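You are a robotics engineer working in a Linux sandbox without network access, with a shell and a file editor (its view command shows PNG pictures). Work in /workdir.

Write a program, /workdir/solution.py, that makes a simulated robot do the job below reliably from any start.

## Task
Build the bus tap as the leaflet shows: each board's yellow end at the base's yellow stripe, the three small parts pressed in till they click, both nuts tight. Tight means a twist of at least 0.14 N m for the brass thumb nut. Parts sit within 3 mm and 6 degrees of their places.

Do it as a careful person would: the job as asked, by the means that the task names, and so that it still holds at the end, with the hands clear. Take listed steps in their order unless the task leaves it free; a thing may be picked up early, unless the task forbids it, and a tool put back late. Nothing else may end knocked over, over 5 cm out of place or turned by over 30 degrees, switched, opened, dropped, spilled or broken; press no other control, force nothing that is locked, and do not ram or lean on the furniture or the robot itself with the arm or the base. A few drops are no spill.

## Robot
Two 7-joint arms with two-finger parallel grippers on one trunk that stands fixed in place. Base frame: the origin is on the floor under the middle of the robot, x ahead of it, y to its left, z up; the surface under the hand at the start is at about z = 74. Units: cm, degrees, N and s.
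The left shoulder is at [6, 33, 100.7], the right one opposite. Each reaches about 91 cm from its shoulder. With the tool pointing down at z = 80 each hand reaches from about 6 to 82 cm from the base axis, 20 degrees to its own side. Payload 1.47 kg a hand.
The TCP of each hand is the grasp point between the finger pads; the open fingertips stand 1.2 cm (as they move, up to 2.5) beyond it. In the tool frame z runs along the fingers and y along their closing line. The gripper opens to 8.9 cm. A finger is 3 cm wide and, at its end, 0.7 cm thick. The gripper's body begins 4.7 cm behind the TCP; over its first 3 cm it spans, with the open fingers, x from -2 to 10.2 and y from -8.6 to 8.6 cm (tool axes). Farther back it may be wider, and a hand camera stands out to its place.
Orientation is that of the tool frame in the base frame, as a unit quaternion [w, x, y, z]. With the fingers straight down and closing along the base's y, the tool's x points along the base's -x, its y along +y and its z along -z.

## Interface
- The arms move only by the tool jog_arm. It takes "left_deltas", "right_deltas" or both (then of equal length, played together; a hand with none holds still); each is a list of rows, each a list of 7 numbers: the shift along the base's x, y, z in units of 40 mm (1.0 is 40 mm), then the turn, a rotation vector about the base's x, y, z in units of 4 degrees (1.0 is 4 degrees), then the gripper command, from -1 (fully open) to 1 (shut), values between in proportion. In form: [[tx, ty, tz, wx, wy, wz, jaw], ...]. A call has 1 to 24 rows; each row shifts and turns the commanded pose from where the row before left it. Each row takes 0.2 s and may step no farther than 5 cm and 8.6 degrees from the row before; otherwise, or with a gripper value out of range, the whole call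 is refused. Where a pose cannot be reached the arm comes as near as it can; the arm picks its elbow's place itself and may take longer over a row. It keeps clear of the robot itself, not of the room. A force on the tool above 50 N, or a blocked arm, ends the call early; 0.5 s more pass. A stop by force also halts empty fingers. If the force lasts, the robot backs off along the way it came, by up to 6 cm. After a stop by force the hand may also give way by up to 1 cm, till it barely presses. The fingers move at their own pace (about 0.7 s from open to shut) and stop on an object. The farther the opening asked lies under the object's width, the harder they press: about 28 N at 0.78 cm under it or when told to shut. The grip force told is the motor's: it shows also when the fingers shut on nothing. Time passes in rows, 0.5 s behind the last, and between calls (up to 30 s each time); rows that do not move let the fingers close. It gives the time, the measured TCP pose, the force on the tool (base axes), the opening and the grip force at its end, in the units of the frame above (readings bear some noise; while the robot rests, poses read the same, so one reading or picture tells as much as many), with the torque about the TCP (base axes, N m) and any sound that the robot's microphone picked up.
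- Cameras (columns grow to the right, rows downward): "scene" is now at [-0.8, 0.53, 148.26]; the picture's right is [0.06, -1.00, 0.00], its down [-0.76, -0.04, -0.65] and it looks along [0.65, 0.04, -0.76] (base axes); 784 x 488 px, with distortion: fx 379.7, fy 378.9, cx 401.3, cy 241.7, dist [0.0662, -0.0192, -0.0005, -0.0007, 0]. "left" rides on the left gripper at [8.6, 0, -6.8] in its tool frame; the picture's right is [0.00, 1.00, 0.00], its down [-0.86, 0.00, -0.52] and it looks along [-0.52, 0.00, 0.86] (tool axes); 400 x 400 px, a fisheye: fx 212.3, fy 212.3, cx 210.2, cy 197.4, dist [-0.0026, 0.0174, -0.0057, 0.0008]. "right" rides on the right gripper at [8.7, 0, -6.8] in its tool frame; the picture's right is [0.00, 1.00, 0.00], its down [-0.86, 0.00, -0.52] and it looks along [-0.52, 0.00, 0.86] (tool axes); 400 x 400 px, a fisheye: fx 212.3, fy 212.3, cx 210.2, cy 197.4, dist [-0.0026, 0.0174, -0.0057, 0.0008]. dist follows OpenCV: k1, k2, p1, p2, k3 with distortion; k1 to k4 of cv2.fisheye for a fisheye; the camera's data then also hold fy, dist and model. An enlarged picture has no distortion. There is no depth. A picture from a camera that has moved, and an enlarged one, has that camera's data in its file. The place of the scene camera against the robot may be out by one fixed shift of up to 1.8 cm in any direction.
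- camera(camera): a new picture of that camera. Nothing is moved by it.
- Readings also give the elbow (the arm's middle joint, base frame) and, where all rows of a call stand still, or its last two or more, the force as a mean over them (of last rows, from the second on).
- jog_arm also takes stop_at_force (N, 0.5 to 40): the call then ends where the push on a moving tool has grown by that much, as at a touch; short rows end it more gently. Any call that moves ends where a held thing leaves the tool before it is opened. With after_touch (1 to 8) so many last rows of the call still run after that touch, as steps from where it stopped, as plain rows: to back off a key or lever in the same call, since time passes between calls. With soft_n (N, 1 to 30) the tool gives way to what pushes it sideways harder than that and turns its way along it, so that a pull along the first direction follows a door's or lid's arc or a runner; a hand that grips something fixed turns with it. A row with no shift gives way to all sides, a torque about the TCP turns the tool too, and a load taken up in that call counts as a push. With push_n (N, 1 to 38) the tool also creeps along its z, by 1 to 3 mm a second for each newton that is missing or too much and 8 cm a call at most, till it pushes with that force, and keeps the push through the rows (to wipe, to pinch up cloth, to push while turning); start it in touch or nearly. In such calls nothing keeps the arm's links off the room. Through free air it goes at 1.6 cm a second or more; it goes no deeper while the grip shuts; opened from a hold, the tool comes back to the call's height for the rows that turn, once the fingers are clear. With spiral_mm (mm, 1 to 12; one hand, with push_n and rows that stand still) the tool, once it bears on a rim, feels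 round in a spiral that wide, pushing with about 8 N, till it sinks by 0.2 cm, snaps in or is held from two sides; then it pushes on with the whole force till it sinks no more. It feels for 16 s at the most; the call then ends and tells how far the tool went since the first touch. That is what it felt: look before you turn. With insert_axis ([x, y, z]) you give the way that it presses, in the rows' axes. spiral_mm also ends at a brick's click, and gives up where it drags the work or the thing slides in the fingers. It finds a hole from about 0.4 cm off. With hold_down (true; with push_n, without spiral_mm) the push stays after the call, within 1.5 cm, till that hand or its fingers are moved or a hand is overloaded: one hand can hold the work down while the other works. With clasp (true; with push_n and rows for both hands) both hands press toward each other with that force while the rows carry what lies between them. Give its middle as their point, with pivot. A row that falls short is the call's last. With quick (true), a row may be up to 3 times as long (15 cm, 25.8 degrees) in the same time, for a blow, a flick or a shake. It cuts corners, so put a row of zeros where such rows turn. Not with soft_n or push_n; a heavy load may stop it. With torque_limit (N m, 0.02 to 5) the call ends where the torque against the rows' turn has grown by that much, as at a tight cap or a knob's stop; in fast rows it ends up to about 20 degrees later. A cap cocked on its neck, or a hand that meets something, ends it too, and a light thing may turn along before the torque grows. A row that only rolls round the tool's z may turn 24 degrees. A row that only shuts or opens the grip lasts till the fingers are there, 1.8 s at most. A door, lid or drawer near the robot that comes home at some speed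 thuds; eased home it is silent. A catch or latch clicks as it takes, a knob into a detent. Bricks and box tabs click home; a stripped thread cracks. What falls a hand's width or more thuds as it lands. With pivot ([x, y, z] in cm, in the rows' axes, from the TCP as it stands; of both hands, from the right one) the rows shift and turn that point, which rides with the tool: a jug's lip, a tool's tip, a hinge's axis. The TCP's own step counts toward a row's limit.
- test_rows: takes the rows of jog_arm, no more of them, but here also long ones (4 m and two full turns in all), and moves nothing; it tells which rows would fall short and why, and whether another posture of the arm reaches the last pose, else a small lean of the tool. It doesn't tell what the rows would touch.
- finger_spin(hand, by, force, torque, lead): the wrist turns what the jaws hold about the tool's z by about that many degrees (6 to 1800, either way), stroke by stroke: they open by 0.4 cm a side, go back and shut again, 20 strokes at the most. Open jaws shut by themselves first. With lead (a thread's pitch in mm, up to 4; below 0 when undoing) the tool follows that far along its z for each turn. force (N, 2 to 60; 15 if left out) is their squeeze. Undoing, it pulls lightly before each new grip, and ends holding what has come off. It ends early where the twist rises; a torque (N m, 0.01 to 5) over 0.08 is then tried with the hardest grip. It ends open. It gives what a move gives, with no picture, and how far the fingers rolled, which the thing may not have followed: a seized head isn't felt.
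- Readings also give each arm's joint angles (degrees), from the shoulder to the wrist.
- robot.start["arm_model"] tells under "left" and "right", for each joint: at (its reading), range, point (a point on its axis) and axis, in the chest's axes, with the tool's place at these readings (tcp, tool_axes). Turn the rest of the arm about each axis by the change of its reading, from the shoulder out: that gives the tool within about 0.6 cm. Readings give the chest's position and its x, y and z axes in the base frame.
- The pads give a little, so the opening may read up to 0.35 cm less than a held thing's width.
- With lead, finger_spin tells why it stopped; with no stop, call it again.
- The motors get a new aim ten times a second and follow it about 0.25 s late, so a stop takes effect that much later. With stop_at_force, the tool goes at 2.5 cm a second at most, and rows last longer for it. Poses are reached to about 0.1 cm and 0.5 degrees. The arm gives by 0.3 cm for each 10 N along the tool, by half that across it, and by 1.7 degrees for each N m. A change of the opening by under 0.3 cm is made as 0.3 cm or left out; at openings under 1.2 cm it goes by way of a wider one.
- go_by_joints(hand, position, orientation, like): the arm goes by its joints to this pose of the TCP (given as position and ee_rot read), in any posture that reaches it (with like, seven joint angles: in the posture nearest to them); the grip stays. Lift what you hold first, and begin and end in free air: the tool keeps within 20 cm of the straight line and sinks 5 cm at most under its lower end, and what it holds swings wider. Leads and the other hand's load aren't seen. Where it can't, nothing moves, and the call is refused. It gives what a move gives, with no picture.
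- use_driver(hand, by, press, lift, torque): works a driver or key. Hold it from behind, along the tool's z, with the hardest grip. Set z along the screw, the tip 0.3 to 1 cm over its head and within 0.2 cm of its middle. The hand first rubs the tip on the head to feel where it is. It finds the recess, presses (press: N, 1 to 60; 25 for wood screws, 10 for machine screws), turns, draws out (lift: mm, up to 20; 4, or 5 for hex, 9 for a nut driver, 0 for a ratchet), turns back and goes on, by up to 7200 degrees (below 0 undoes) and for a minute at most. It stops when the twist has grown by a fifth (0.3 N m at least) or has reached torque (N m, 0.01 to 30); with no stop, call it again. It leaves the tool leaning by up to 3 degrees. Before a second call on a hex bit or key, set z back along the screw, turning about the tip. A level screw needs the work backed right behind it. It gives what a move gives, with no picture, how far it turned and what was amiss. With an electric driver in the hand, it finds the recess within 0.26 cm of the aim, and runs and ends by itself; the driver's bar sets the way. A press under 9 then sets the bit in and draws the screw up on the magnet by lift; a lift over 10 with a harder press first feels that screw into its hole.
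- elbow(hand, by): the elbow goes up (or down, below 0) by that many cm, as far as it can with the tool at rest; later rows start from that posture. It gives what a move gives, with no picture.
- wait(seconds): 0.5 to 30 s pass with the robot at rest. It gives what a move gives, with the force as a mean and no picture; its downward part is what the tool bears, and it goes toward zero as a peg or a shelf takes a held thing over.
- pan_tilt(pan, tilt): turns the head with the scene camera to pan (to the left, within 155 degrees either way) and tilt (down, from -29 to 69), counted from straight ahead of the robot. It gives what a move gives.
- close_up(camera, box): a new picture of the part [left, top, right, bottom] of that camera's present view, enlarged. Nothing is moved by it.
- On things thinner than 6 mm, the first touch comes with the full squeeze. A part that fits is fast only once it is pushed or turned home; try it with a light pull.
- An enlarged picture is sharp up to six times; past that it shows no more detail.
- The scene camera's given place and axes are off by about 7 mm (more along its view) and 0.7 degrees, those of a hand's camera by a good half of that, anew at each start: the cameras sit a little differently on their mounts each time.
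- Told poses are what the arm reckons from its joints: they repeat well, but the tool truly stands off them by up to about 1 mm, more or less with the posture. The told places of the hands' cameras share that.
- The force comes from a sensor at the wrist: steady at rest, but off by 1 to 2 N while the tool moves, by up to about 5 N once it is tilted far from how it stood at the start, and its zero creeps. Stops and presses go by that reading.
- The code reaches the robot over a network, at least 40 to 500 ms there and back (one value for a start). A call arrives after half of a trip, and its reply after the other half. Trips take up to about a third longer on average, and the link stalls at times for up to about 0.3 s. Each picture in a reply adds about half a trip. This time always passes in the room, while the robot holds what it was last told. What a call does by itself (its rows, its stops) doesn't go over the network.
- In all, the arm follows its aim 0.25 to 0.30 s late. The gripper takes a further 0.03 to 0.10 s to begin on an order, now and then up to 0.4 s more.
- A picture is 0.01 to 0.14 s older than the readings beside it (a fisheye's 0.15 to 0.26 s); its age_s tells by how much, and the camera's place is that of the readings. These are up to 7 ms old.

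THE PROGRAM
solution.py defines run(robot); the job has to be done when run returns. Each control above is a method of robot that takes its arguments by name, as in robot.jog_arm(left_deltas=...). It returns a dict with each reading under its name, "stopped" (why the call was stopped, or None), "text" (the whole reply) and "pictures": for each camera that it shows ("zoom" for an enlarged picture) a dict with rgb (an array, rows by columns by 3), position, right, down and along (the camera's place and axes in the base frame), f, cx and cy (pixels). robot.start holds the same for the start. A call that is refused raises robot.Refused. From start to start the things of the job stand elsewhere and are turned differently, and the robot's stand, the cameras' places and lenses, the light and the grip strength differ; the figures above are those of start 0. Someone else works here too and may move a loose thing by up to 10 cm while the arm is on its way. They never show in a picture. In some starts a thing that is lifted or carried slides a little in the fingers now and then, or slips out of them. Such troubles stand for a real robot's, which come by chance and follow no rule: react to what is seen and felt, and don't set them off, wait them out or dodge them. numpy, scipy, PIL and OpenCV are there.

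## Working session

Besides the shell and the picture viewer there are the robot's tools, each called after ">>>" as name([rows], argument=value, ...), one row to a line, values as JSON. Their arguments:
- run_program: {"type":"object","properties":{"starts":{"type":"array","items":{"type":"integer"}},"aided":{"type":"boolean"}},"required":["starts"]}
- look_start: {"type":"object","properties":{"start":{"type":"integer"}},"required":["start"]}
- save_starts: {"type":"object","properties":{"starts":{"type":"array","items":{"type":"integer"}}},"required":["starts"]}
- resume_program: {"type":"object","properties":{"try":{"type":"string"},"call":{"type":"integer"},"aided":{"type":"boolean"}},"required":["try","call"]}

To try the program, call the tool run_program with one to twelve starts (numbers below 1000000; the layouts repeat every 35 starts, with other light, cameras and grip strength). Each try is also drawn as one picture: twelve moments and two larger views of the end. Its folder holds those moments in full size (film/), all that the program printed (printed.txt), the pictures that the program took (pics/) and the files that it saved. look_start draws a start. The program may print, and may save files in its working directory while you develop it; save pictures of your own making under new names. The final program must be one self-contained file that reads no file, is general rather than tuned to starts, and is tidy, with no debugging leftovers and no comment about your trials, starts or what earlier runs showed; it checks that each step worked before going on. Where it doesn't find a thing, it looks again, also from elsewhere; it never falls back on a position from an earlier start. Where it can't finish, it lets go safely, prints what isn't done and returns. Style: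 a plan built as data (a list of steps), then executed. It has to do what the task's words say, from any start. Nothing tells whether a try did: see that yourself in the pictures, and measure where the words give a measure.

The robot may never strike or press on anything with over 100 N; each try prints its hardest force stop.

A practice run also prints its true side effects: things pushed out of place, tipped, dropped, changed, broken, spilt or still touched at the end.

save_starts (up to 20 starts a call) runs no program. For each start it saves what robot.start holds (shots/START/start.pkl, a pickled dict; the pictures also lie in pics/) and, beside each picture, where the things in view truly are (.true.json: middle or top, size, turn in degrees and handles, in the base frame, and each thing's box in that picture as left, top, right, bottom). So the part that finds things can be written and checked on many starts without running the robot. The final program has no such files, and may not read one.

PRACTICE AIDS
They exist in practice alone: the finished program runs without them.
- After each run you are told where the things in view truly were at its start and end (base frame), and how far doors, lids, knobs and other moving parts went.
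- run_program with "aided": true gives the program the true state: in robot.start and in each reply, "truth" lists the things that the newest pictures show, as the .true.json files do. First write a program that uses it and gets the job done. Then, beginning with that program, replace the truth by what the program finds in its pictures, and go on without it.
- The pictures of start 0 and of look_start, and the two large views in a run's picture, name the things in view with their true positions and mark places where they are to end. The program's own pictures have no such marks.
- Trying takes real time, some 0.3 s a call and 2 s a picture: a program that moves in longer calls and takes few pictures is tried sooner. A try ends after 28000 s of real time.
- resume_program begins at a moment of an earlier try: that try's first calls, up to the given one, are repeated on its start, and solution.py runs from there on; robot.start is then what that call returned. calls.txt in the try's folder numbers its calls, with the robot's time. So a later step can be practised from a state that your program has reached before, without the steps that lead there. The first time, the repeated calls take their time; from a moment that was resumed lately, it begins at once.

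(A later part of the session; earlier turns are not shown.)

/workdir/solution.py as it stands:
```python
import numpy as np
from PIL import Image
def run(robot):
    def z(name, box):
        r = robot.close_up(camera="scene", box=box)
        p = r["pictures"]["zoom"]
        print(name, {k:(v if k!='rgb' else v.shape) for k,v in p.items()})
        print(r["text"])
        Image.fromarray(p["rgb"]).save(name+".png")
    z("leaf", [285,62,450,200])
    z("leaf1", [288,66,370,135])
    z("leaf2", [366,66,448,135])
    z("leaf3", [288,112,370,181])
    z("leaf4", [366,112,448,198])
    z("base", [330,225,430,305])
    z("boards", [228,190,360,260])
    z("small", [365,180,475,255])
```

View /tmp/all0.png

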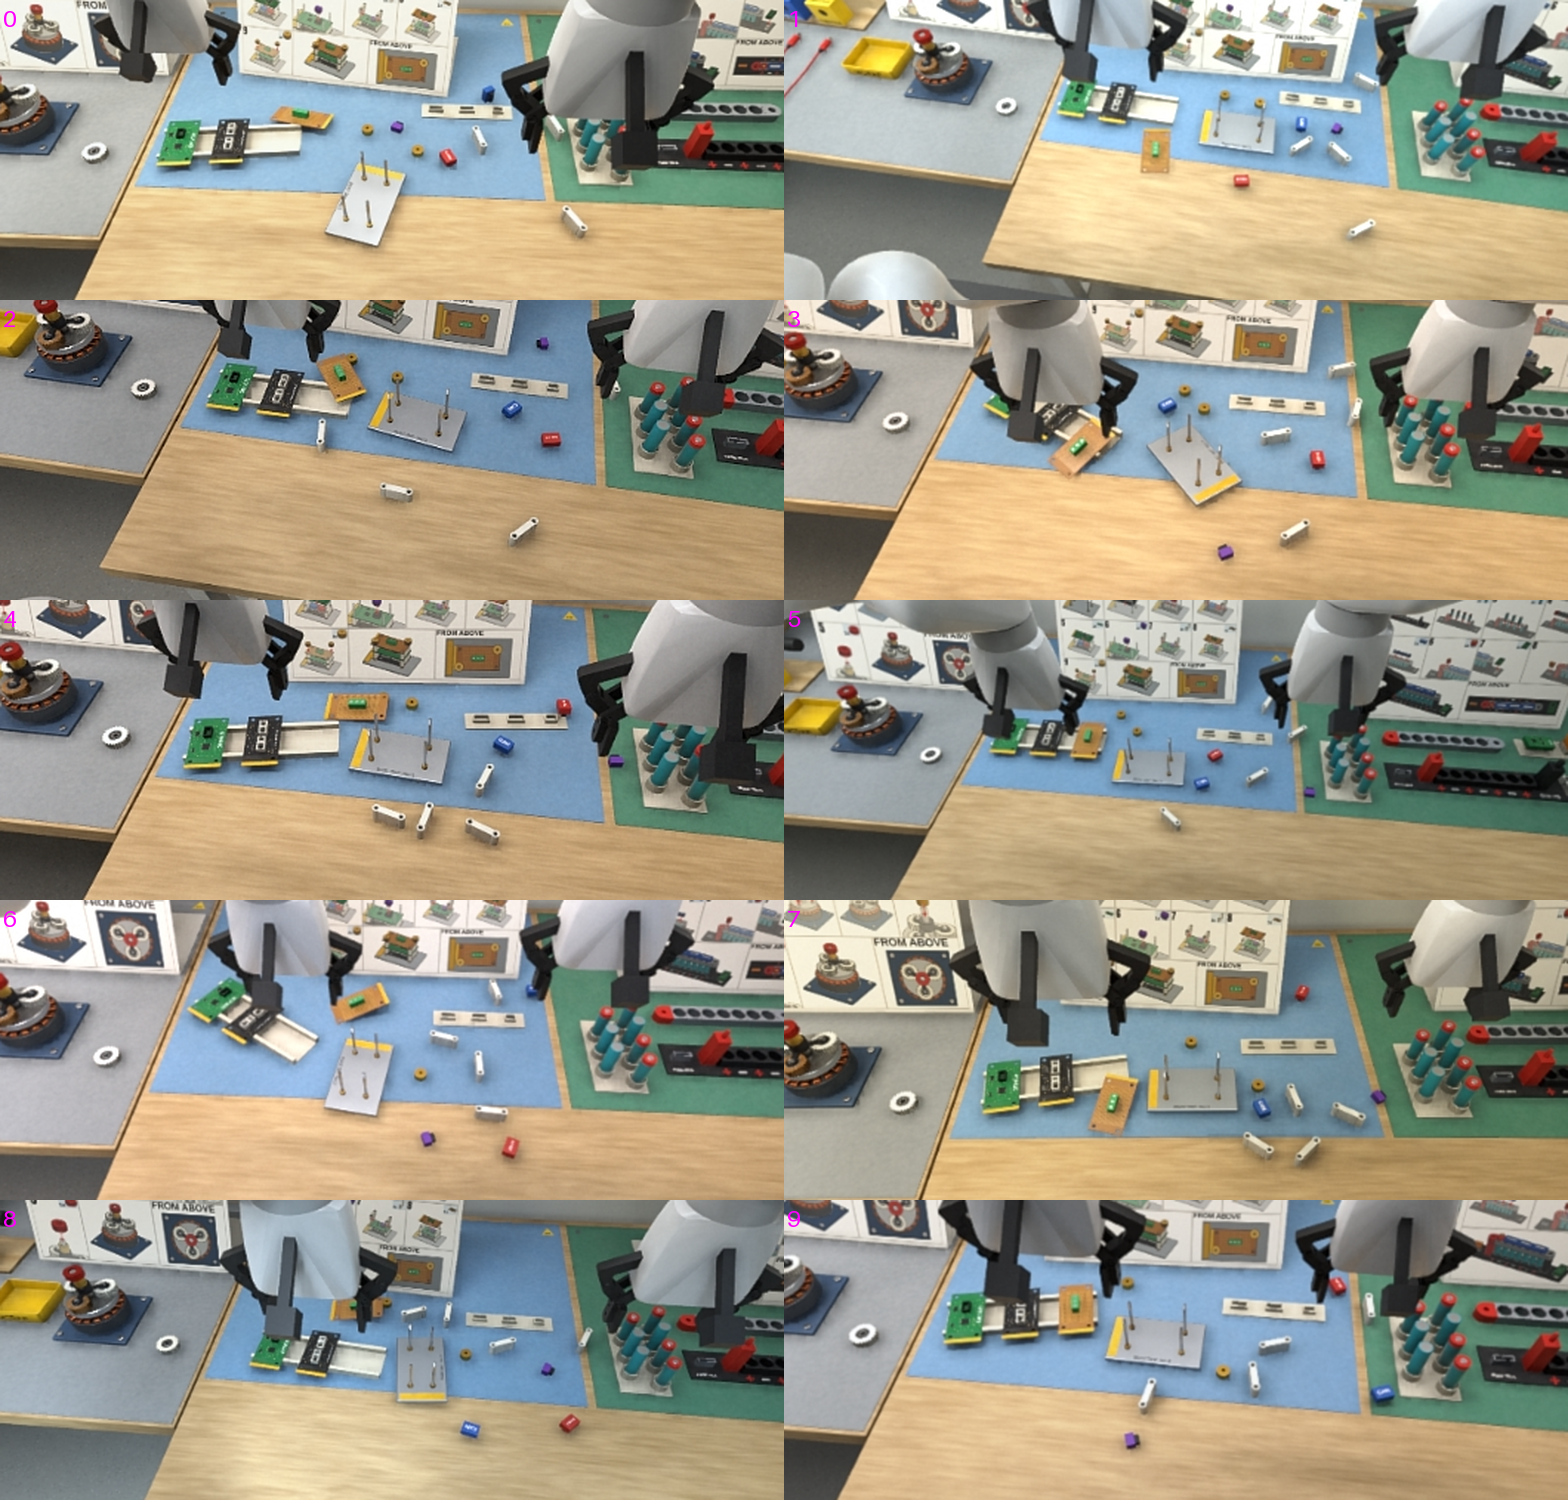

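View /tmp/all1.png

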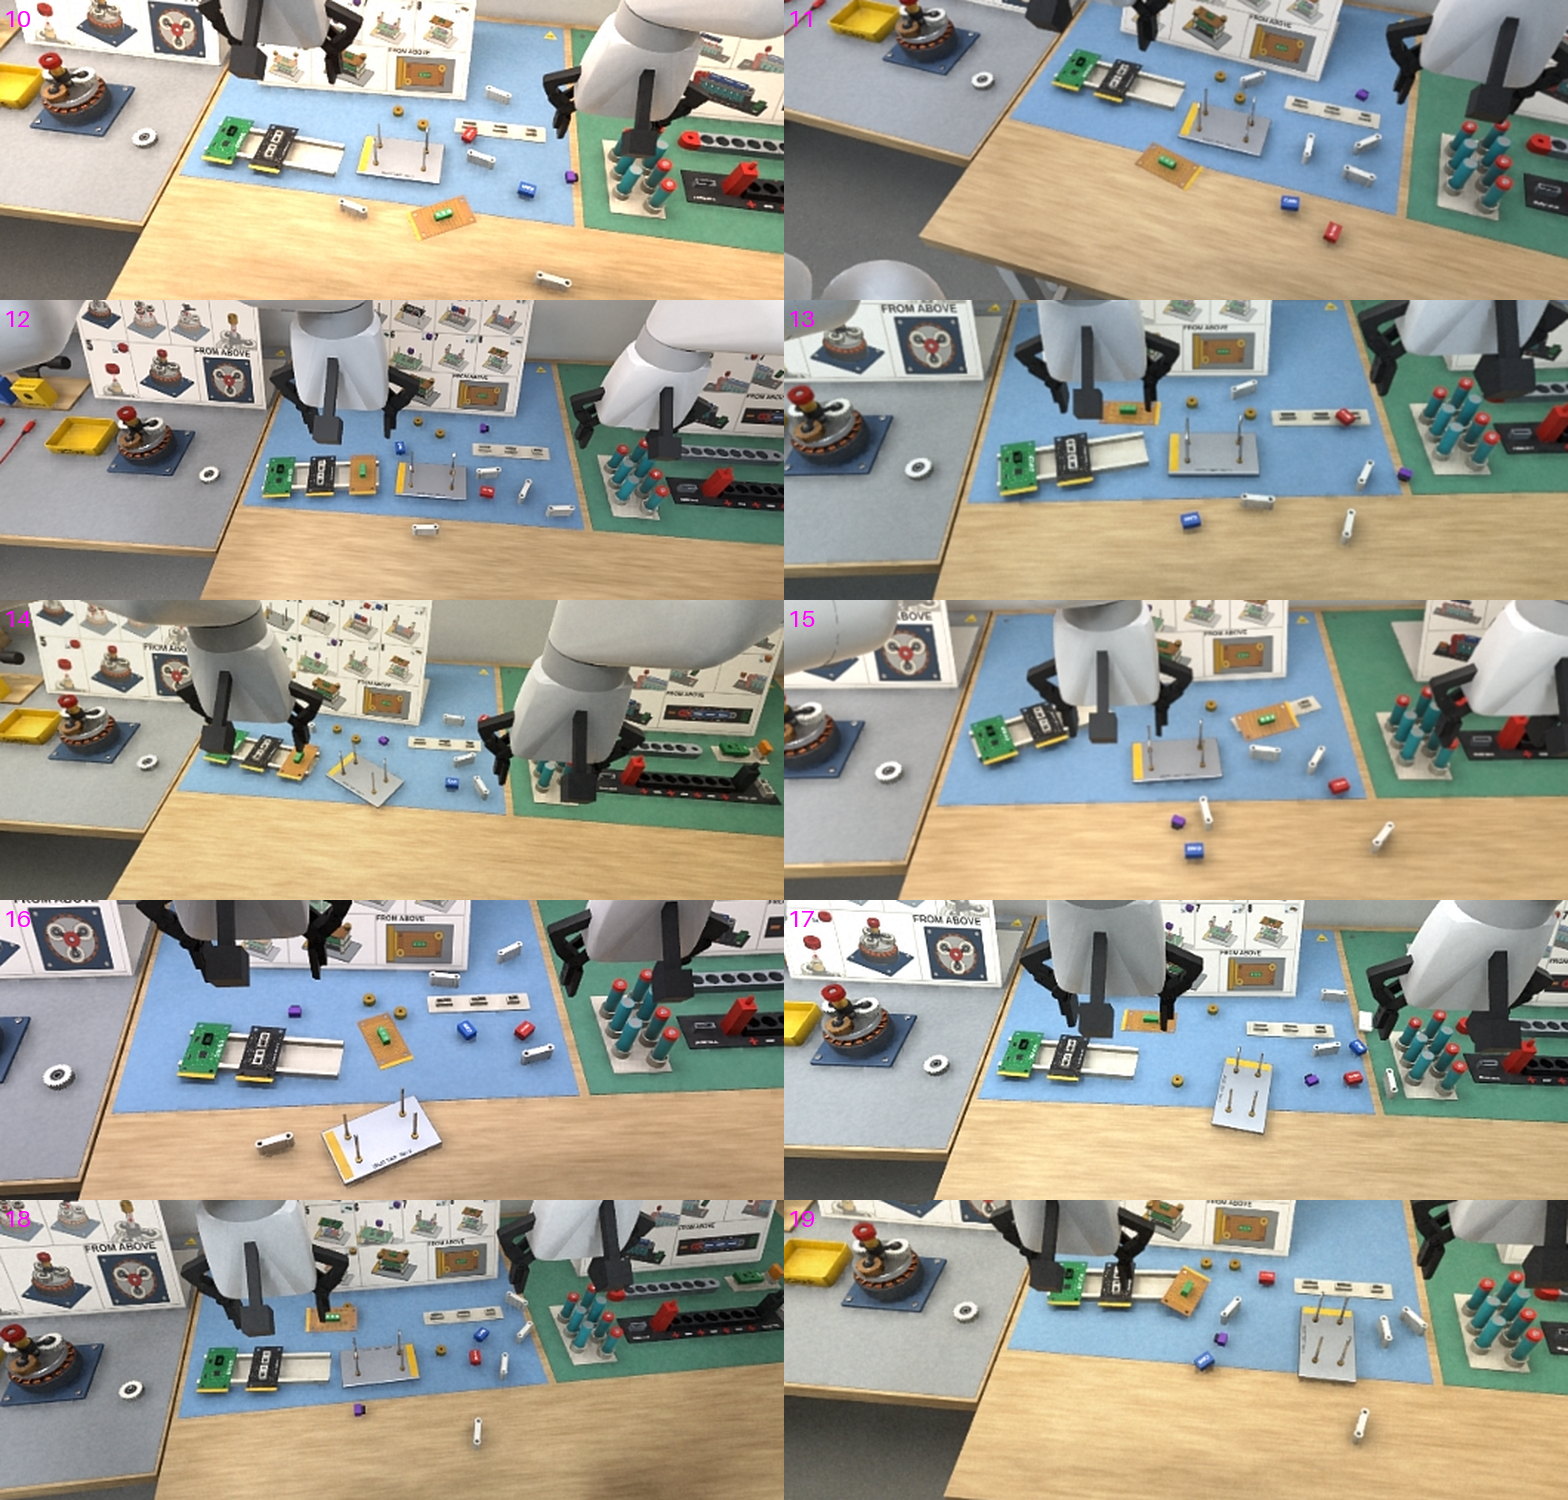

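View /tmp/all2.png

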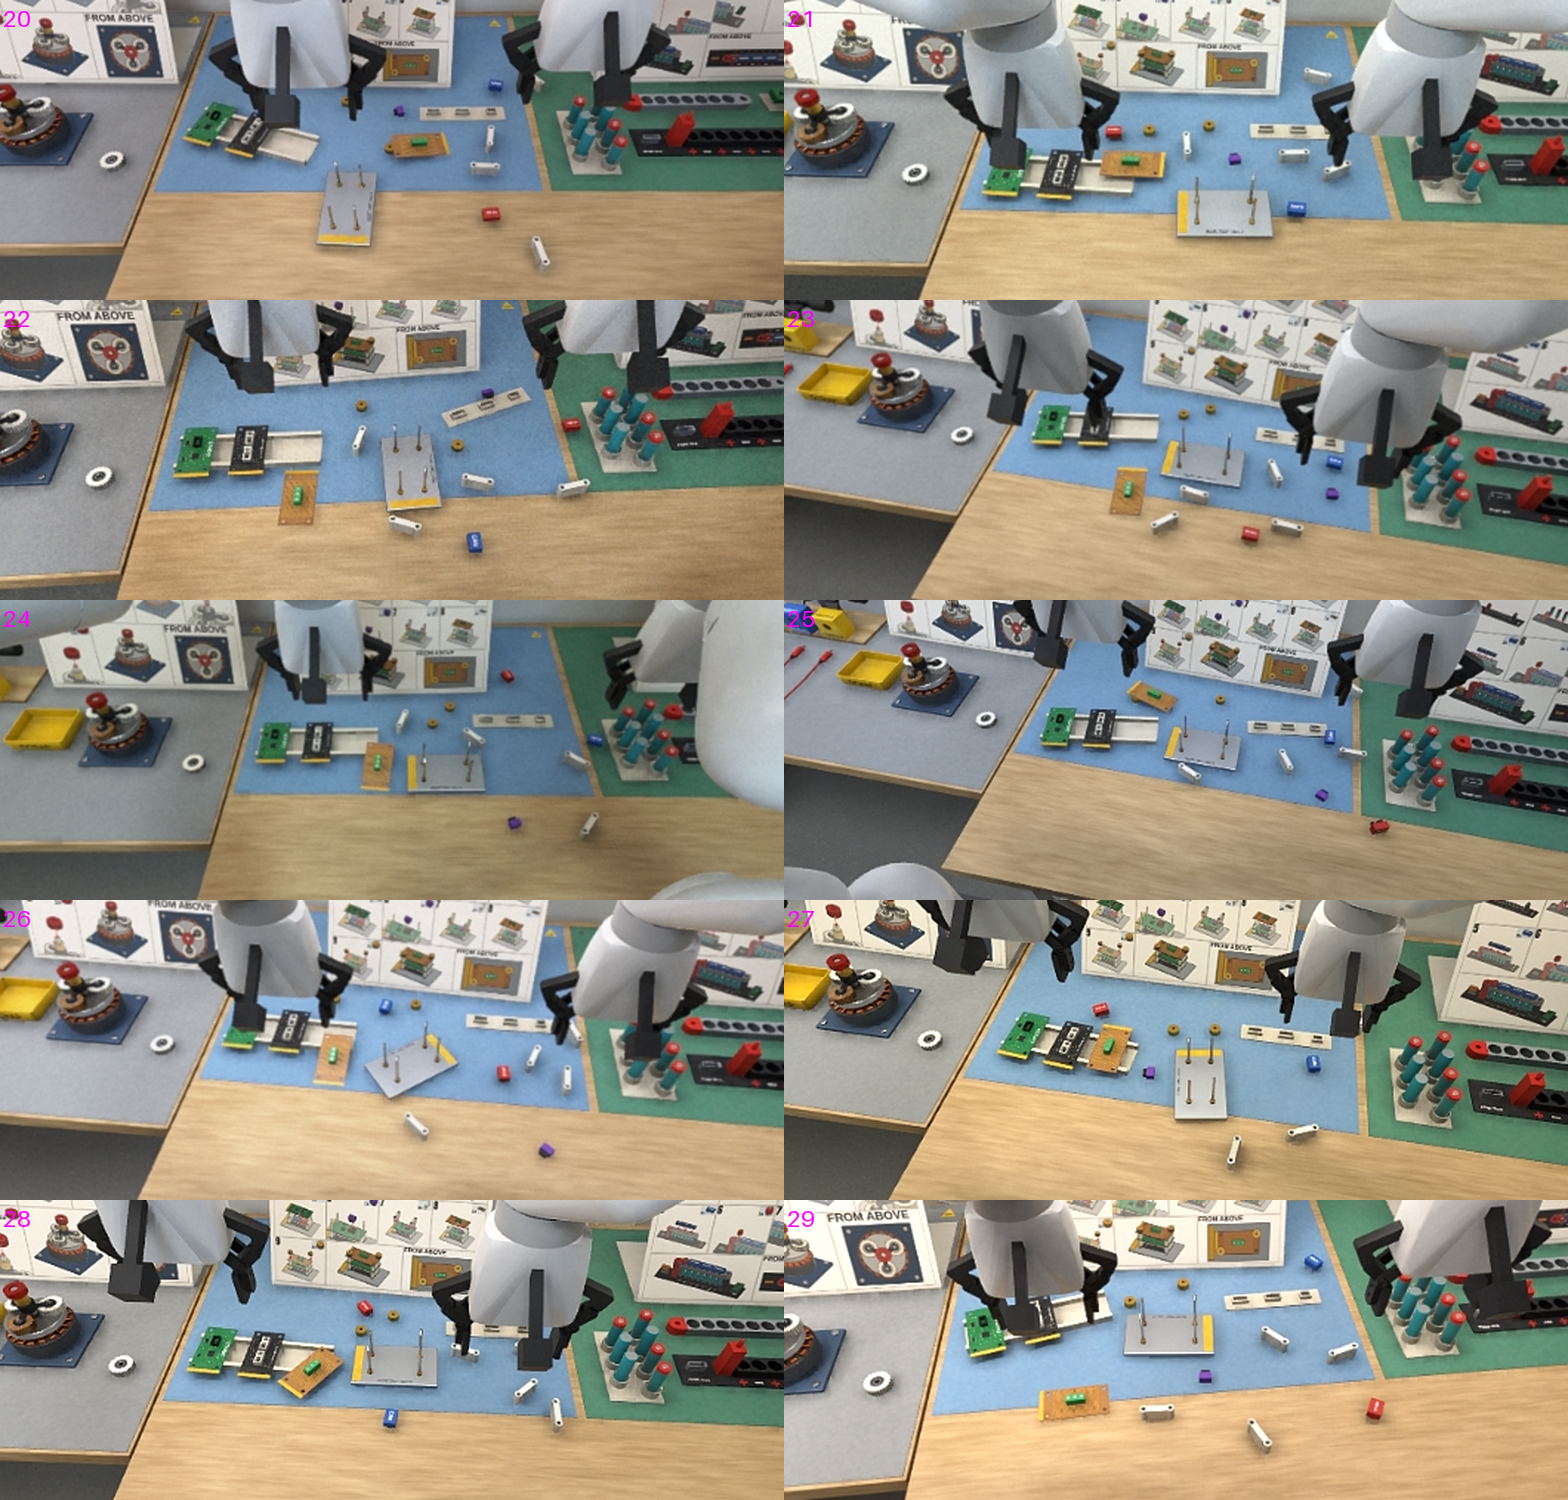

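View /tmp/all3.png

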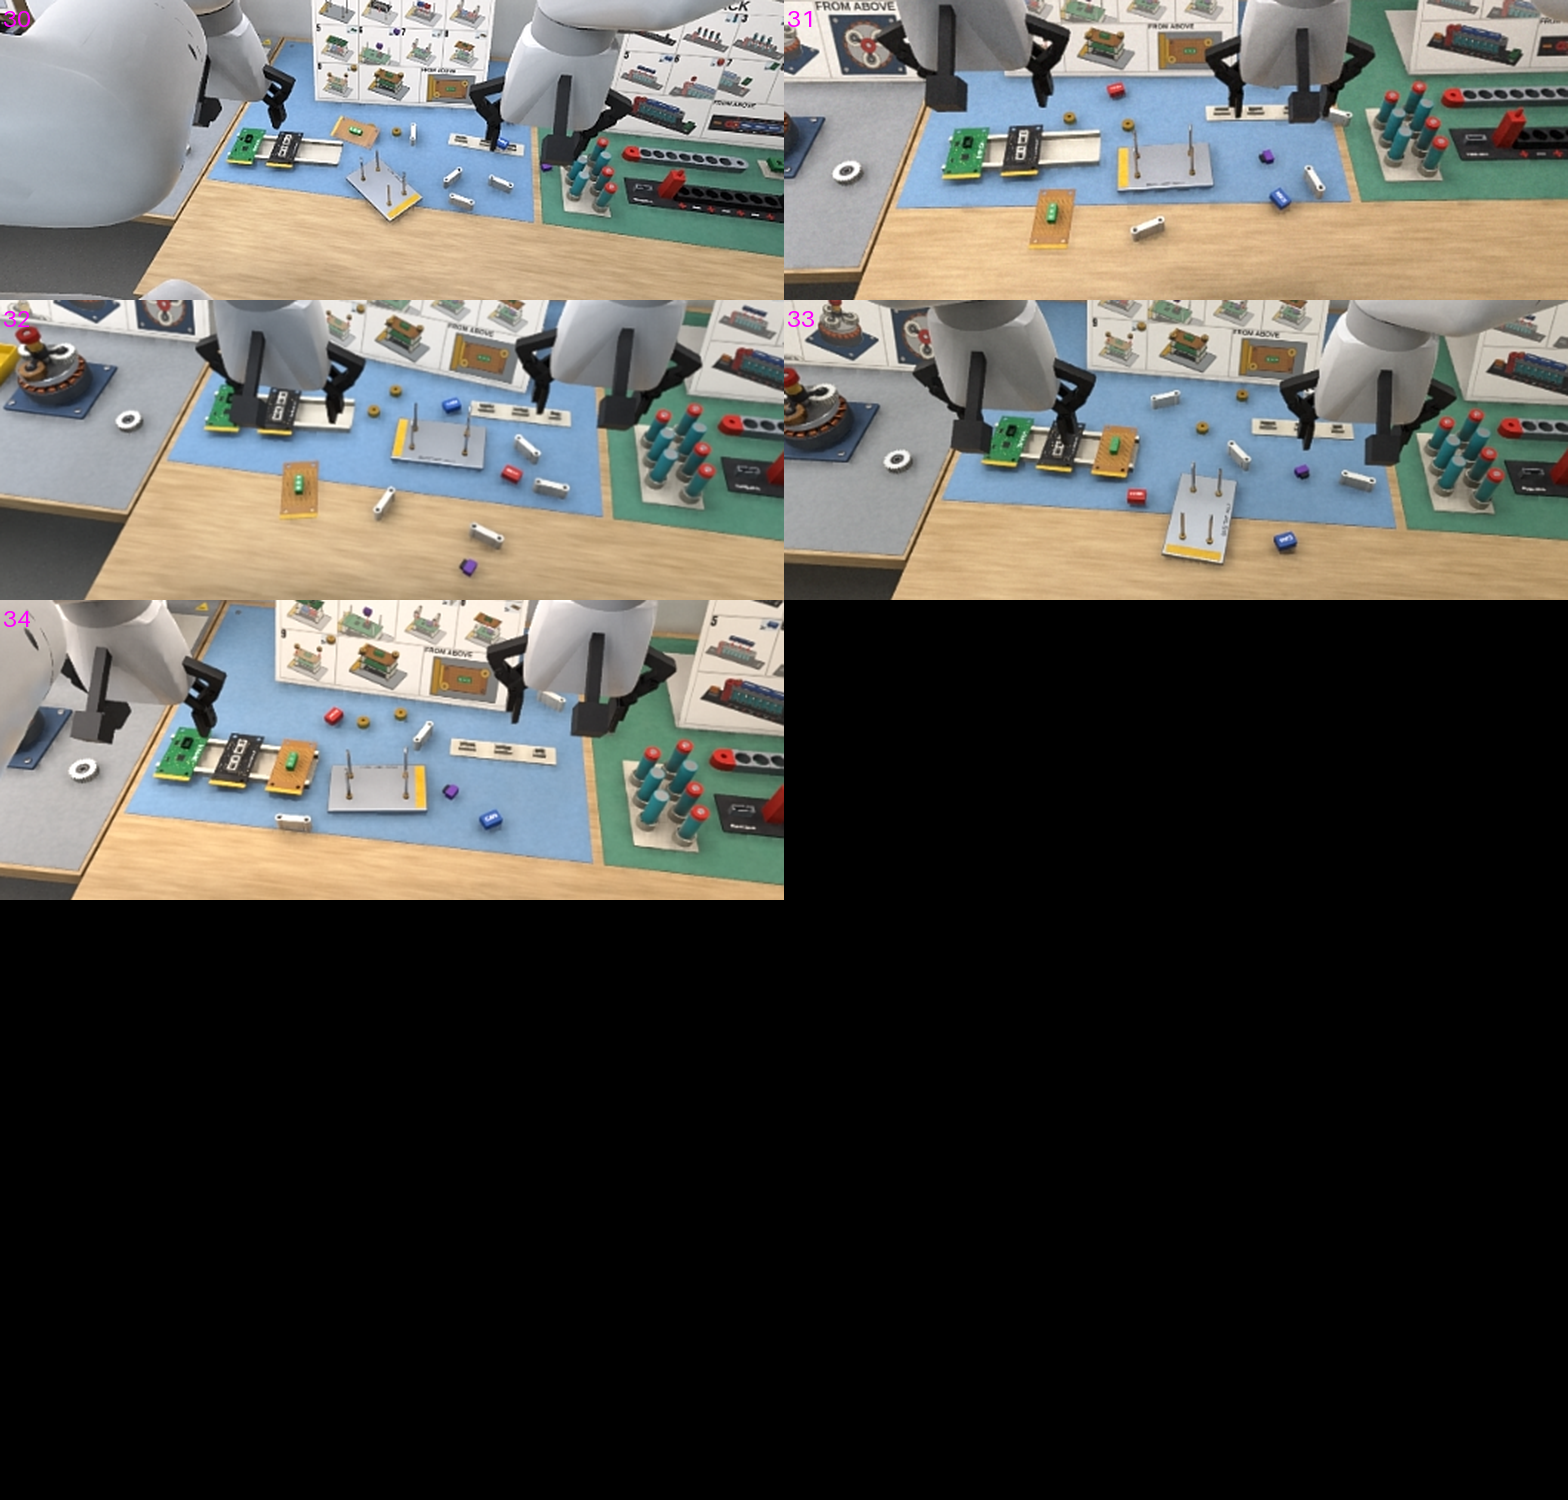

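```bash
mkdir -p /workdir/dev; cd /workdir; cat > dev/lib0.py <<'EOF'
import numpy as np, time, pickle, cv2
from scipy.spatial.transform import Rotation as Rot
from PIL import Image
def Rq(q): return Rot.from_quat([q[1],q[2],q[3],q[0]]).as_matrix()
def qR(R):
    q=Rot.from_matrix(R).as_quat(); return [float(q[3]),float(q[0]),float(q[1]),float(q[2])]
def Rz(a): return Rot.from_euler('z',a,degrees=True).as_matrix()
def Ry(a): return Rot.from_euler('y',a,degrees=True).as_matrix()
def Rx(a): return Rot.from_euler('x',a,degrees=True).as_matrix()
DOWN=np.diag([-1.,1,-1])
class Bot:
    def __init__(s,robot):
        s.r=robot; s.last=robot.start; s.jaw={'left':-1.,'right':-1.}; s.shots=[]
    def pose(s,h): return np.array(s.last[h+'_position']),Rq(s.last[h+'_ee_rot'])
    def rows(s,h,rows,**k):
        for i in range(0,len(rows),24):
            r=s.r.jog_arm(**{h+'_deltas':[[float(x) for x in q] for q in rows[i:i+24]]},**k); s.last=r
            if r['stopped']: print('stopped',r['stopped']); break
        return r
    def move(s,h,p,R=None,step=3.,**k):
        p0,R0=s.pose(h); R=R0 if R is None else R
        d=np.array(p)-p0; w=Rot.from_matrix(R@R0.T).as_rotvec(degrees=True)
        n=max(1,int(np.ceil(max(np.linalg.norm(d)/step,np.linalg.norm(w)/8))))
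        return s.rows(h,[[*(d/n/4),*(w/n/4),s.jaw[h]]]*n,**k)
    def grip(s,h,w):
        s.jaw[h]=float(np.clip(1-2*w/8.9,-1,1)); return s.rows(h,[[0]*6+[s.jaw[h]]])
    def camdata(s,h):
        p,R=s.pose(h)
        ax=R@np.array([[0,1,0],[-.8557,0,-.5174],[-.5174,0,.8557]]).T
        return p+R@np.array([8.65,0,-6.85]),ax
    def zoom(s,h,pt,half,name=None):
        c,ax=s.camdata(h); v=ax.T@(np.array(pt)-c); K=s.r.start['pictures'][h] if h in s.r.start['pictures'] else dict(f=212.3,cx=210.2,cy=197.4)
        rr=np.hypot(v[0],v[1]); th=np.arctan2(rr,v[2]); u=K['cx']+K['f']*th*v[0]/rr; w=K['cy']+K['f']*th*v[1]/rr
        hp=K['f']*half/np.linalg.norm(v)
        r=s.r.close_up(camera=h,box=[int(u-hp),int(w-hp),int(u+hp),int(w+hp)])
        p=r['pictures']['zoom']
        s.shots.append(dict(name=name,hand=h,pic=p,tcp=s.pose(h),truth=r.get('truth'),width=s.last[h+'_width']))
        if name: Image.fromarray(p['rgb']).save(name+'.png')
        return r
    def dump(s): pickle.dump(s.shots,open('shots.pkl','wb'))
EOF
cat > /tmp/exp.py <<'EOF'
def run(robot):
    b=Bot(robot)
    t=time.time()
    r=b.move('right',[53.5,8.9-25,100],DOWN); print(time.time()-t, r.keys(), list(r['pictures'])); print(r['text'])
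    t=time.time(); r=b.move('left',[65.6,34.3,86],DOWN); print(time.time()-t); print(r['text'])
    t=time.time(); r=robot.camera(camera='left'); print(time.time()-t,r.keys()); print(r['text']); print(r.get('truth'))
    t=time.time(); r=b.zoom('left',[65.6,34.3,76],6,'black'); print(time.time()-t, {k:(v if k!='rgb' else v.shape) for k,v in r['pictures']['zoom'].items()}); print(r['text'])
    b.zoom('left',[64.7,43,76],6,'green')
    b.zoom('left',[72.7,22.6,76],6,'brown')
    r=robot.test_rows(left_deltas=[[0,0,0,0,0,10,-1]]*8); print(r)
    r=robot.test_rows(left_deltas=[[0,0,0,0,0,-10,-1]]*8); print(r)
    r=robot.test_rows(right_deltas=[[0,0,0,0,0,10,-1]]*8); print(r)
    r=robot.test_rows(right_deltas=[[0,0,0,0,0,-10,-1]]*8); print(r)
    b.dump()
EOF
cat dev/lib0.py /tmp/exp.py > solution.py
```

```text
(no output)
```

>>> run_program(starts=[0], aided=true)

```text
start 0: the program ran to its end; ended at 8 s after 10 calls; force stops 0; side effects: none; picture: runs/004_start0/film.png
truly, at the start (base frame, cm): bus tap base middle [53.5, 8.9, 78.1], turned 165.0 degrees; black interface board middle [65.6, 34.3, 76.1], turned 6.0 degrees; green driver board middle [64.7, 43.0, 76.1], turned 6.0 degrees; brown perfboard middle [72.7, 22.6, 75.7], turned 79.0 degrees; white spacer bar middle [67.7, -10.0, 75.4], turned -73.0 degrees; white spacer bar middle [71.6, -23.7, 75.4], turned -70.0 degrees; white spacer bar middle [50.9, -24.1, 75.2], turned -59.0 degrees; white spacer bar middle [80.4, -24.6, 75.4], turned -102.0 degrees; blue transceiver module middle [79.4, -12.3, 75.6], turned 32.0 degrees; red isolator module middle [63.3, -4.4, 75.2], turned -152.0 degrees; purple resistor plug middle [71.1, 4.7, 74.8], turned -115.0 degrees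; brass thumb nut middle [65.0, 0.9, 74.9], turned -98.0 degrees; brass thumb nut middle [69.8, 10.2, 74.9], turned -164.0 degrees; board rest middle [65.9, 34.3, 74.9], turned -84.0 degrees; new gear middle [62.2, 57.1, 74.8], turned -90.0 degrees; leaflet middle [91.8, 15.3, 87.5], turned -97.0 degrees
truly, at the end (base frame, cm): bus tap base middle [53.5, 8.9, 78.1], turned 165.0 degrees; black interface board middle [65.6, 34.3, 76.1], turned 6.0 degrees; green driver board middle [64.7, 43.0, 76.1], turned 6.0 degrees; brown perfboard middle [72.7, 22.6, 75.7], turned 79.0 degrees; white spacer bar middle [67.7, -10.0, 75.4], turned -73.0 degrees; white spacer bar middle [71.6, -23.7, 75.4], turned -70.0 degrees; white spacer bar middle [50.9, -24.1, 75.2], turned -59.0 degrees; white spacer bar middle [80.4, -24.6, 75.4], turned -102.0 degrees; blue transceiver module middle [79.4, -12.3, 75.6], turned 32.0 degrees; red isolator module middle [63.3, -4.4, 75.2], turned -152.0 degrees; purple resistor plug middle [71.1, 4.7, 74.8], turned -115.0 degrees; brass thumb nut middle [65.0, 0.9, 74.9], turned -98.0 degrees; brass thumb nut middle [69.8, 10.2, 74.9], turned -164.0 degrees; board rest middle [65.9, 34.3, 74.9], turned -84.0 degrees; new gear middle [62.2, 57.1, 74.8], turned -90.0 degrees; teal battery cell middle [63.3, -28.5, 78.1], turned -90.0 degrees
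74.2, 75.5]}, {'name': 'teal battery cell', 'centre': [63.3, -28.5, 78.1], 'size': [2.1, 2.1, 7.0], 'yaw': -90.0, 'tilt': 180, 'foot_top_z': [74.6, 81.6]}], 'pictures': {}}
{'stopped': None, 'text': 'every row is in reach', 'every row is in reach': '', 'truth': [{'name': 'bus tap base', 'centre': [53.5, 8.9, 78.1], 'size': [15.0, 9.0, 8.0], 'yaw': 165.0, 'tilt': 1, 'foot_top_z': [74.0, 82.3]}, {'name': 'black interface board', 'centre': [65.6, 34.3, 76.1], 'size': [10.6, 5.6, 1.0], 'yaw': 6.0, 'tilt': 0, 'foot_top_z': [75.6, 76.6]}, {'name': 'green driver board', 'centre': [64.7, 43.0, 76.1], 'size': [10.6, 5.6, 1.0], 'yaw': 6.0, 'tilt': 0, 'foot_top_z': [75.6, 76.6]}, {'name': 'brown perfboard', 'centre': [72.7, 22.6, 75.7], 'size': [10.6, 5.6, 1.5], 'yaw': 79.0, 'tilt': 17, 'foot_top_z': [74.2, 77.2]}, {'name': 'white spacer bar', 'centre': [67.7, -10.0, 75.4], 'size': [1.2, 5.1, 2.4], 'yaw': -73.0, 'tilt': 0, 'foot_top_z': [74.2, 76.6]}, {'name': 'white spacer bar', 'centre': [71.6, -23.7, 75.4], 'size': [1.2, 5.1, 2.4], 'yaw': -70.0, 'tilt': 0, 'foot_top_z': [74.2, 76.6]}, {'name': 'white spacer bar', 'centre': [50.9, -24.1, 75.2], 'size': [1.2, 5.1, 2.4], 'yaw': -59.0, 'tilt': 0, 'foot_top_z': [74.0, 76.4]}, {'name': 'white spacer bar', 'centre': [80.4, -24.6, 75.4], 'size': [1.2, 5.1, 2.4], 'yaw': -102.0, 'tilt': 0, 'foot_top_z': [74.2, 76.6]}, {'name': 'blue transceiver module', 'centre': [79.4, -12.3, 75.6], 'size': [2.8, 2.0, 2.0], 'yaw': 32.0, 'tilt': 90, 'foot_top_z': [74.2, 77.0]}, {'name': 'red isolator module', 'centre': [63.3, -4.4, 75.2], 'size': [2.8, 2.0, 2.0], 'yaw': -152.0, 'tilt': 0, 'foot_top_z': [74.2, 76.2]}, {'name': 'purple resistor plug', 'centre': [71.1, 4.7, 74.8], 'size': [2.0, 1.3, 2.0], 'yaw': -115.0, 'tilt': 90, 'foot_top_z': [74.2, 75.5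]}, {'name': 'brass thumb nut', 'centre': [65.0, 0.9, 74.9], 'size': [2.1, 2.1, 1.4], 'yaw': -98.0, 'tilt': 0, 'foot_top_z': [74.2, 75.6]}, {'name': 'brass thumb nut', 'centre': [69.8, 10.2, 74.9], 'size': [2.1, 2.1, 1.4], 'yaw': -164.0, 'tilt': 0, 'foot_top_z': [74.2, 75.6]}, {'name': 'board rest', 'centre': [65.9, 34.3, 74.9], 'size': [24.4, 6.8, 1.4], 'yaw': -84.0, 'tilt': 0, 'foot_top_z': [74.2, 75.6]}, {'name': 'new gear', 'centre': [62.2, 57.1, 74.8], 'size': [4.0, 4.0, 1.3], 'yaw': -90.0, 'tilt': 0, 'foot_top_z': [74.2, 75.5]}, {'name': 'teal battery cell', 'centre': [63.3, -28.5, 78.1], 'size': [2.1, 2.1, 7.0], 'yaw': -90.0, 'tilt': 180, 'foot_top_z': [74.6, 81.6]}], 'pictures': {}}
```

```bash
cd /workdir/runs/004_start0; cut -c1-400 printed.txt | grep -v "^truly" | head -90; ls pics; cat > /workdir/dev/grid.py <<'EOF'
import sys
from PIL import Image, ImageDraw
def grid(fs,out,n=3,size=None,labels=None):
    ims=[Image.open(f).convert('RGB') if isinstance(f,str) else Image.fromarray(f) for f in fs]
    if size: ims=[m.resize((size,int(size*m.size[1]/m.size[0])),Image.LANCZOS) for m in ims]
    w=max(m.size[0] for m in ims); h=max(m.size[1] for m in ims)
    G=Image.new('RGB',(w*min(n,len(ims)),h*((len(ims)+n-1)//n)))
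    for i,m in enumerate(ims):
        if labels: ImageDraw.Draw(m).text((3,3),str(labels[i]),fill=(255,0,255),font_size=14)
        G.paste(m,(i%n*w,i//n*h))
    G.save(out)
if __name__=='__main__':
    fs=sys.argv[3:]
    grid(fs,'/tmp/g.png',int(sys.argv[1]),int(sys.argv[2]) or None,[f.split('/')[-1][:-4] for f in fs])
EOF
python3 /workdir/dev/grid.py 4 0 $(ls pics/*left.png | tail -1) black.png green.png brown.png
```

```text
1.7407116889953613 dict_keys(['stopped', 'text', 'clock', 'left_position', 'left_ee_rot', 'left_contact_force', 'left_wrist_torque', 'left_width', 'left_grasp_force', 'left_joint angles', 'left_elbow', 'right_position', 'right_ee_rot', 'right_contact_force', 'right_wrist_torque', 'right_width', 'right_grasp_force', 'right_joint angles', 'right_elbow', "right joints allow a turn about the tool's z 
clock: 2.3
left_position: [54.21, 30.9, 101.41]
left_ee_rot: [0.0, 0.0, 1.0, 0.0]
left_contact_force: [-0.2, 0.2, 0.5]
left_wrist_torque: [-0.03, -0.03, 0.0]
left_width: 8.87
left_grasp_force: 0.1
left_joint angles: [105.1, -39.8, -80.8, 105.4, -39.5, 84.0, -148.0]
left_elbow: [15.69, 49.1, 123.7]
right_position: [53.54, -16.14, 99.95]
right_ee_rot: [0.0, 0.001, 1.0, 0.0]
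right_contact_force: [0.1, 0.1, 0.1]
right_wrist_torque: [-0.01, 0.01, 0.0]
right_width: 8.87
right_grasp_force: 0.1
right_joint angles: [59.8, 7.4, -42.6, 104.9, 5.3, 69.7, -164.3]
right_elbow: [12.91, -28.21, 129.33]
right joints allow a turn about the tool's z of: [360.0, -10.0]
chest position: [-0.01, 0.01, 100.7]
chest axes: [[1.0, 0.0001, 0.0], [-0.0001, 1.0, 0.0], [0.0, 0.0, 1.0]]
head pan, tilt: [3.2, 49.7]
1.4109020233154297
clock: 4.5
left_position: [65.68, 34.32, 86.0]
left_ee_rot: [-0.002, 0.001, 1.0, 0.0]
left_contact_force: [0.1, -0.5, 0.7]
left_wrist_torque: [0.06, 0.01, 0.01]
left_width: 8.87
left_grasp_force: 0.0
left_joint angles: [130.3, -56.0, -109.3, 89.7, -54.3, 74.4, -151.1]
left_elbow: [26.09, 49.1, 115.58]
right_position: [53.5, -16.11, 99.99]
right_ee_rot: [0.001, 0.001, 1.0, 0.0]
right_contact_force: [-0.1, -0.1, 0.0]
right_wrist_torque: [0.0, -0.02, 0.0]
right_width: 8.87
right_grasp_force: 0.1
right_joint angles: [59.9, 7.2, -42.5, 105.0, 5.1, 69.7, -164.2]
right_elbow: [12.79, -28.3, 129.3]
left joints allow a turn about the tool's z of: [30.0, -350.0]
chest position: [-0.01, 0.01, 100.7]
chest axes: [[1.0, 0.0, 0.0], [0.0, 1.0, 0.0], [0.0, 0.0, 1.0]]
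head pan, tilt: [3.2, 49.7]
1.5887513160705566 dict_keys(['stopped', 'text', 'taken', 'truth', 'pictures'])
taken
[{'name': 'bus tap base', 'centre': [53.5, 8.9, 78.1], 'size': [15.0, 9.0, 8.0], 'yaw': 165.0, 'tilt': 1, 'foot_top_z': [74.0, 82.3]}, {'name': 'black interface board', 'centre': [65.6, 34.3, 76.1], 'size': [10.6, 5.6, 1.0], 'yaw': 6.0, 'tilt': 0, 'foot_top_z': [75.6, 76.6]}, {'name': 'green driver board', 'centre': [64.7, 43.0, 76.1], 'size': [10.6, 5.6, 1.0], 'yaw': 6.0, 'tilt': 0, 'foot_top_z':
1.733093023300171 {'position': array([56.98, 34.3 , 92.88]), 'right': array([ 2.2e-03,  1.0e+00, -6.0e-04]), 'down': array([ 0.8557, -0.0015,  0.5176]), 'along': array([ 0.5176, -0.0017, -0.8557]), 'f': 574.9, 'cx': 201.9, 'cy': 249.5, 'age_s': 0.218, 'rgb': (400, 400, 3)}
2.71 times; it has an f, cx and cy of its own
{'stopped': None, 'text': 'every row is in reach', 'every row is in reach': '', 'truth': [{'name': 'bus tap base', 'centre': [53.5, 8.9, 78.1], 'size': [15.0, 9.0, 8.0], 'yaw': 165.0, 'tilt': 1, 'foot_top_z': [74.0, 82.3]}, {'name': 'black interface board', 'centre': [65.6, 34.3, 76.1], 'size': [10.6, 5.6, 1.0], 'yaw': 6.0, 'tilt': 0, 'foot_top_z': [75.6, 76.6]}, {'name': 'green driver board', 'ce
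{'stopped': None, 'text': 'left hand would fall short: row 1, 2, 3, 4, 5, 6 (row 1: joint 7 at its end (1 is at the shoulder); short by 0.0 cm and 8.0 degrees; another posture of the arm reaches the last pose)', 'left hand would fall short': 'row 1, 2, 3, 4, 5, 6 (row 1: joint 7 at its end (1 is at the shoulder); short by 0.0 cm and 8.0 degrees; another posture of the arm reaches the last pose)', 
{'stopped': None, 'text': 'right hand would fall short: row 2, 3, 4, 5, 6 (row 2: joint 7 at its end (1 is at the shoulder); short by 0.0 cm and 17.0 degrees; another posture of the arm reaches the last pose)', 'right hand would fall short': 'row 2, 3, 4, 5, 6 (row 2: joint 7 at its end (1 is at the shoulder); short by 0.0 cm and 17.0 degrees; another posture of the arm reaches the last pose)', 't
{'stopped': None, 'text': 'every row is in reach', 'every row is in reach': '', 'truth': [{'name': 'bus tap base', 'centre': [53.5, 8.9, 78.1], 'size': [15.0, 9.0, 8.0], 'yaw': 165.0, 'tilt': 1, 'foot_top_z': [74.0, 82.3]}, {'name': 'black interface board', 'centre': [65.6, 34.3, 76.1], 'size': [10.6, 5.6, 1.0], 'yaw': 6.0, 'tilt': 0, 'foot_top_z': [75.6, 76.6]}, {'name': 'green driver board', 'ce
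000_left.json
000_left.png
000_right.json
000_right.png
000_scene.json
000_scene.png
003_left.json
003_left.png
004_zoom.json
004_zoom.png
006_zoom.json
006_zoom.png
007_zoom.json
007_zoom.png
```

View /tmp/g.png

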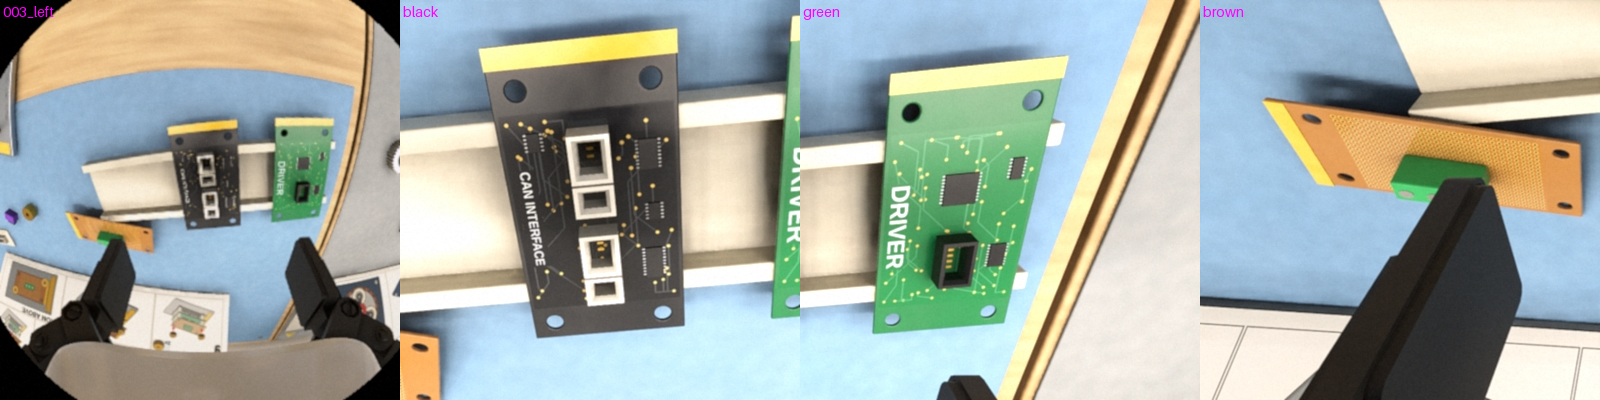

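```bash
cd /workdir; cat > /tmp/exp.py <<'EOF'
def look(b,h,pt,yaw,dist,half,name,pitch=0,zoff=0):
    # camera axis through pt at the distance dist
    R=Rz(yaw)@DOWN@Ry(pitch)
    c=np.array([8.65,0,-6.85]); a=np.array([-.35,0,.937])
    p=np.array(pt)-R@(c+a*dist)
    b.move(h,p,R)
    b.zoom(h,pt,half,name)
def run(robot):
    b=Bot(robot)
    b.move('right',[40,-25,105],DOWN)
    h='left'
    for i,yaw in enumerate([0,-45,-90]):
        look(b,h,[53.5,8.9,77],yaw,22,8.5,f'base{i}')
        b.zoom(h,[53.5+3.5,8.9-1,79],4.5,f'baseA{i}')
        b.zoom(h,[53.5-3.5,8.9+1,79],4.5,f'baseB{i}')
    b.move(h,[60,25,95],DOWN)
    for i,yaw in enumerate([0,-45,-90,-135]):
        look(b,h,[65.6,34.3,76],yaw,15,6,f'black{i}')
        b.zoom(h,[65.6,34.3,76.3],3.2,f'blackS{i}')
    for i,yaw in enumerate([-135,-90,-45,0]):
        look(b,h,[64.7,43,76],yaw,15,6,f'green{i}')
        b.zoom(h,[66,43.1,76.3],2.2,f'greenS{i}')
    for i,yaw in enumerate([0,-45,-90]):
        look(b,h,[72.7,22.6,75.7],yaw,16,6,f'brown{i}')
    for i,yaw in enumerate([-90,-45,0]):
        look(b,h,[71.1,4.7,74.8],yaw,20,2.0,f'purple{i}')
        b.zoom(h,[69.8,10.2,74.9],2.0,f'nut{i}')
    b.move(h,[55,30,100],DOWN)
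    h='right'
    for i,yaw in enumerate([0,45,90]):
        look(b,h,[63.3,-4.4,75.2],yaw,20,2.2,f'red{i}')
        b.zoom(h,[67.7,-10,75.4],3.0,f'spacer{i}')
        b.zoom(h,[71.1,4.7,74.8],2.0,f'purpleR{i}')
    for i,yaw in enumerate([60,30,0]):
        look(b,h,[79.4,-12.3,75.6],yaw,18,2.2,f'blue{i}',pitch=-10)
    b.dump()
EOF
cat dev/lib0.py /tmp/exp.py > solution.py
```

```text
(no output)
```

>>> run_program(starts=[0])

```text
start 0: the program ran to its end; ended at 71 s after 72 calls; force stops 0; side effects: none; picture: runs/005_start0/film.png
truly, at the start (base frame, cm): bus tap base middle [53.5, 8.9, 78.1], turned 165.0 degrees; black interface board middle [65.6, 34.3, 76.1], turned 6.0 degrees; green driver board middle [64.7, 43.0, 76.1], turned 6.0 degrees; brown perfboard middle [72.7, 22.6, 75.7], turned 79.0 degrees; white spacer bar middle [67.7, -10.0, 75.4], turned -73.0 degrees; white spacer bar middle [71.6, -23.7, 75.4], turned -70.0 degrees; white spacer bar middle [50.9, -24.1, 75.2], turned -59.0 degrees; white spacer bar middle [80.4, -24.6, 75.4], turned -102.0 degrees; blue transceiver module middle [79.4, -12.3, 75.6], turned 32.0 degrees; red isolator module middle [63.3, -4.4, 75.2], turned -152.0 degrees; purple resistor plug middle [71.1, 4.7, 74.8], turned -115.0 degrees; brass thumb nut middle [65.0, 0.9, 74.9], turned -98.0 degrees; brass thumb nut middle [69.8, 10.2, 74.9], turned -164.0 degrees; board rest middle [65.9, 34.3, 74.9], turned -84.0 degrees; new gear middle [62.2, 57.1, 74.8], turned -90.0 degrees; leaflet middle [91.8, 15.3, 87.5], turned -97.0 degrees
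truly, at the end (base frame, cm): bus tap base middle [53.5, 8.9, 78.1], turned 165.0 degrees; black interface board middle [65.6, 34.3, 76.1], turned 6.0 degrees; green driver board middle [64.7, 43.0, 76.1], turned 6.0 degrees; brown perfboard middle [72.7, 22.6, 75.7], turned 79.0 degrees; white spacer bar middle [67.7, -10.0, 75.4], turned -73.0 degrees; white spacer bar middle [71.6, -23.7, 75.4], turned -70.0 degrees; white spacer bar middle [50.9, -24.1, 75.2], turned -59.0 degrees; white spacer bar middle [80.4, -24.6, 75.4], turned -102.0 degrees; blue transceiver module middle [79.4, -12.3, 75.6], turned 32.0 degrees; red isolator module middle [63.3, -4.4, 75.2], turned -152.0 degrees; purple resistor plug middle [71.1, 4.7, 74.8], turned -115.0 degrees; brass thumb nut middle [65.0, 0.9, 74.9], turned -98.0 degrees; brass thumb nut middle [69.8, 10.2, 74.9], turned -164.0 degrees; module stand middle [75.9, -8.0, 74.8], turned -90.0 degrees; teal battery cell middle [71.3, -28.5, 78.1], turned -90.0 degrees; teal battery cell middle [67.3, -28.5, 78.1], turned -90.0 degrees
```

```bash
cd /workdir/runs/005_start0; python3 /workdir/dev/grid.py 4 0 base0.png baseA0.png baseB0.png baseA2.png blackS0.png blackS2.png greenS1.png greenS3.png purple0.png purple1.png purple2.png purpleR2.png  blue0.png blue1.png red1.png spacer1.png
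```

```text
(no output)
```

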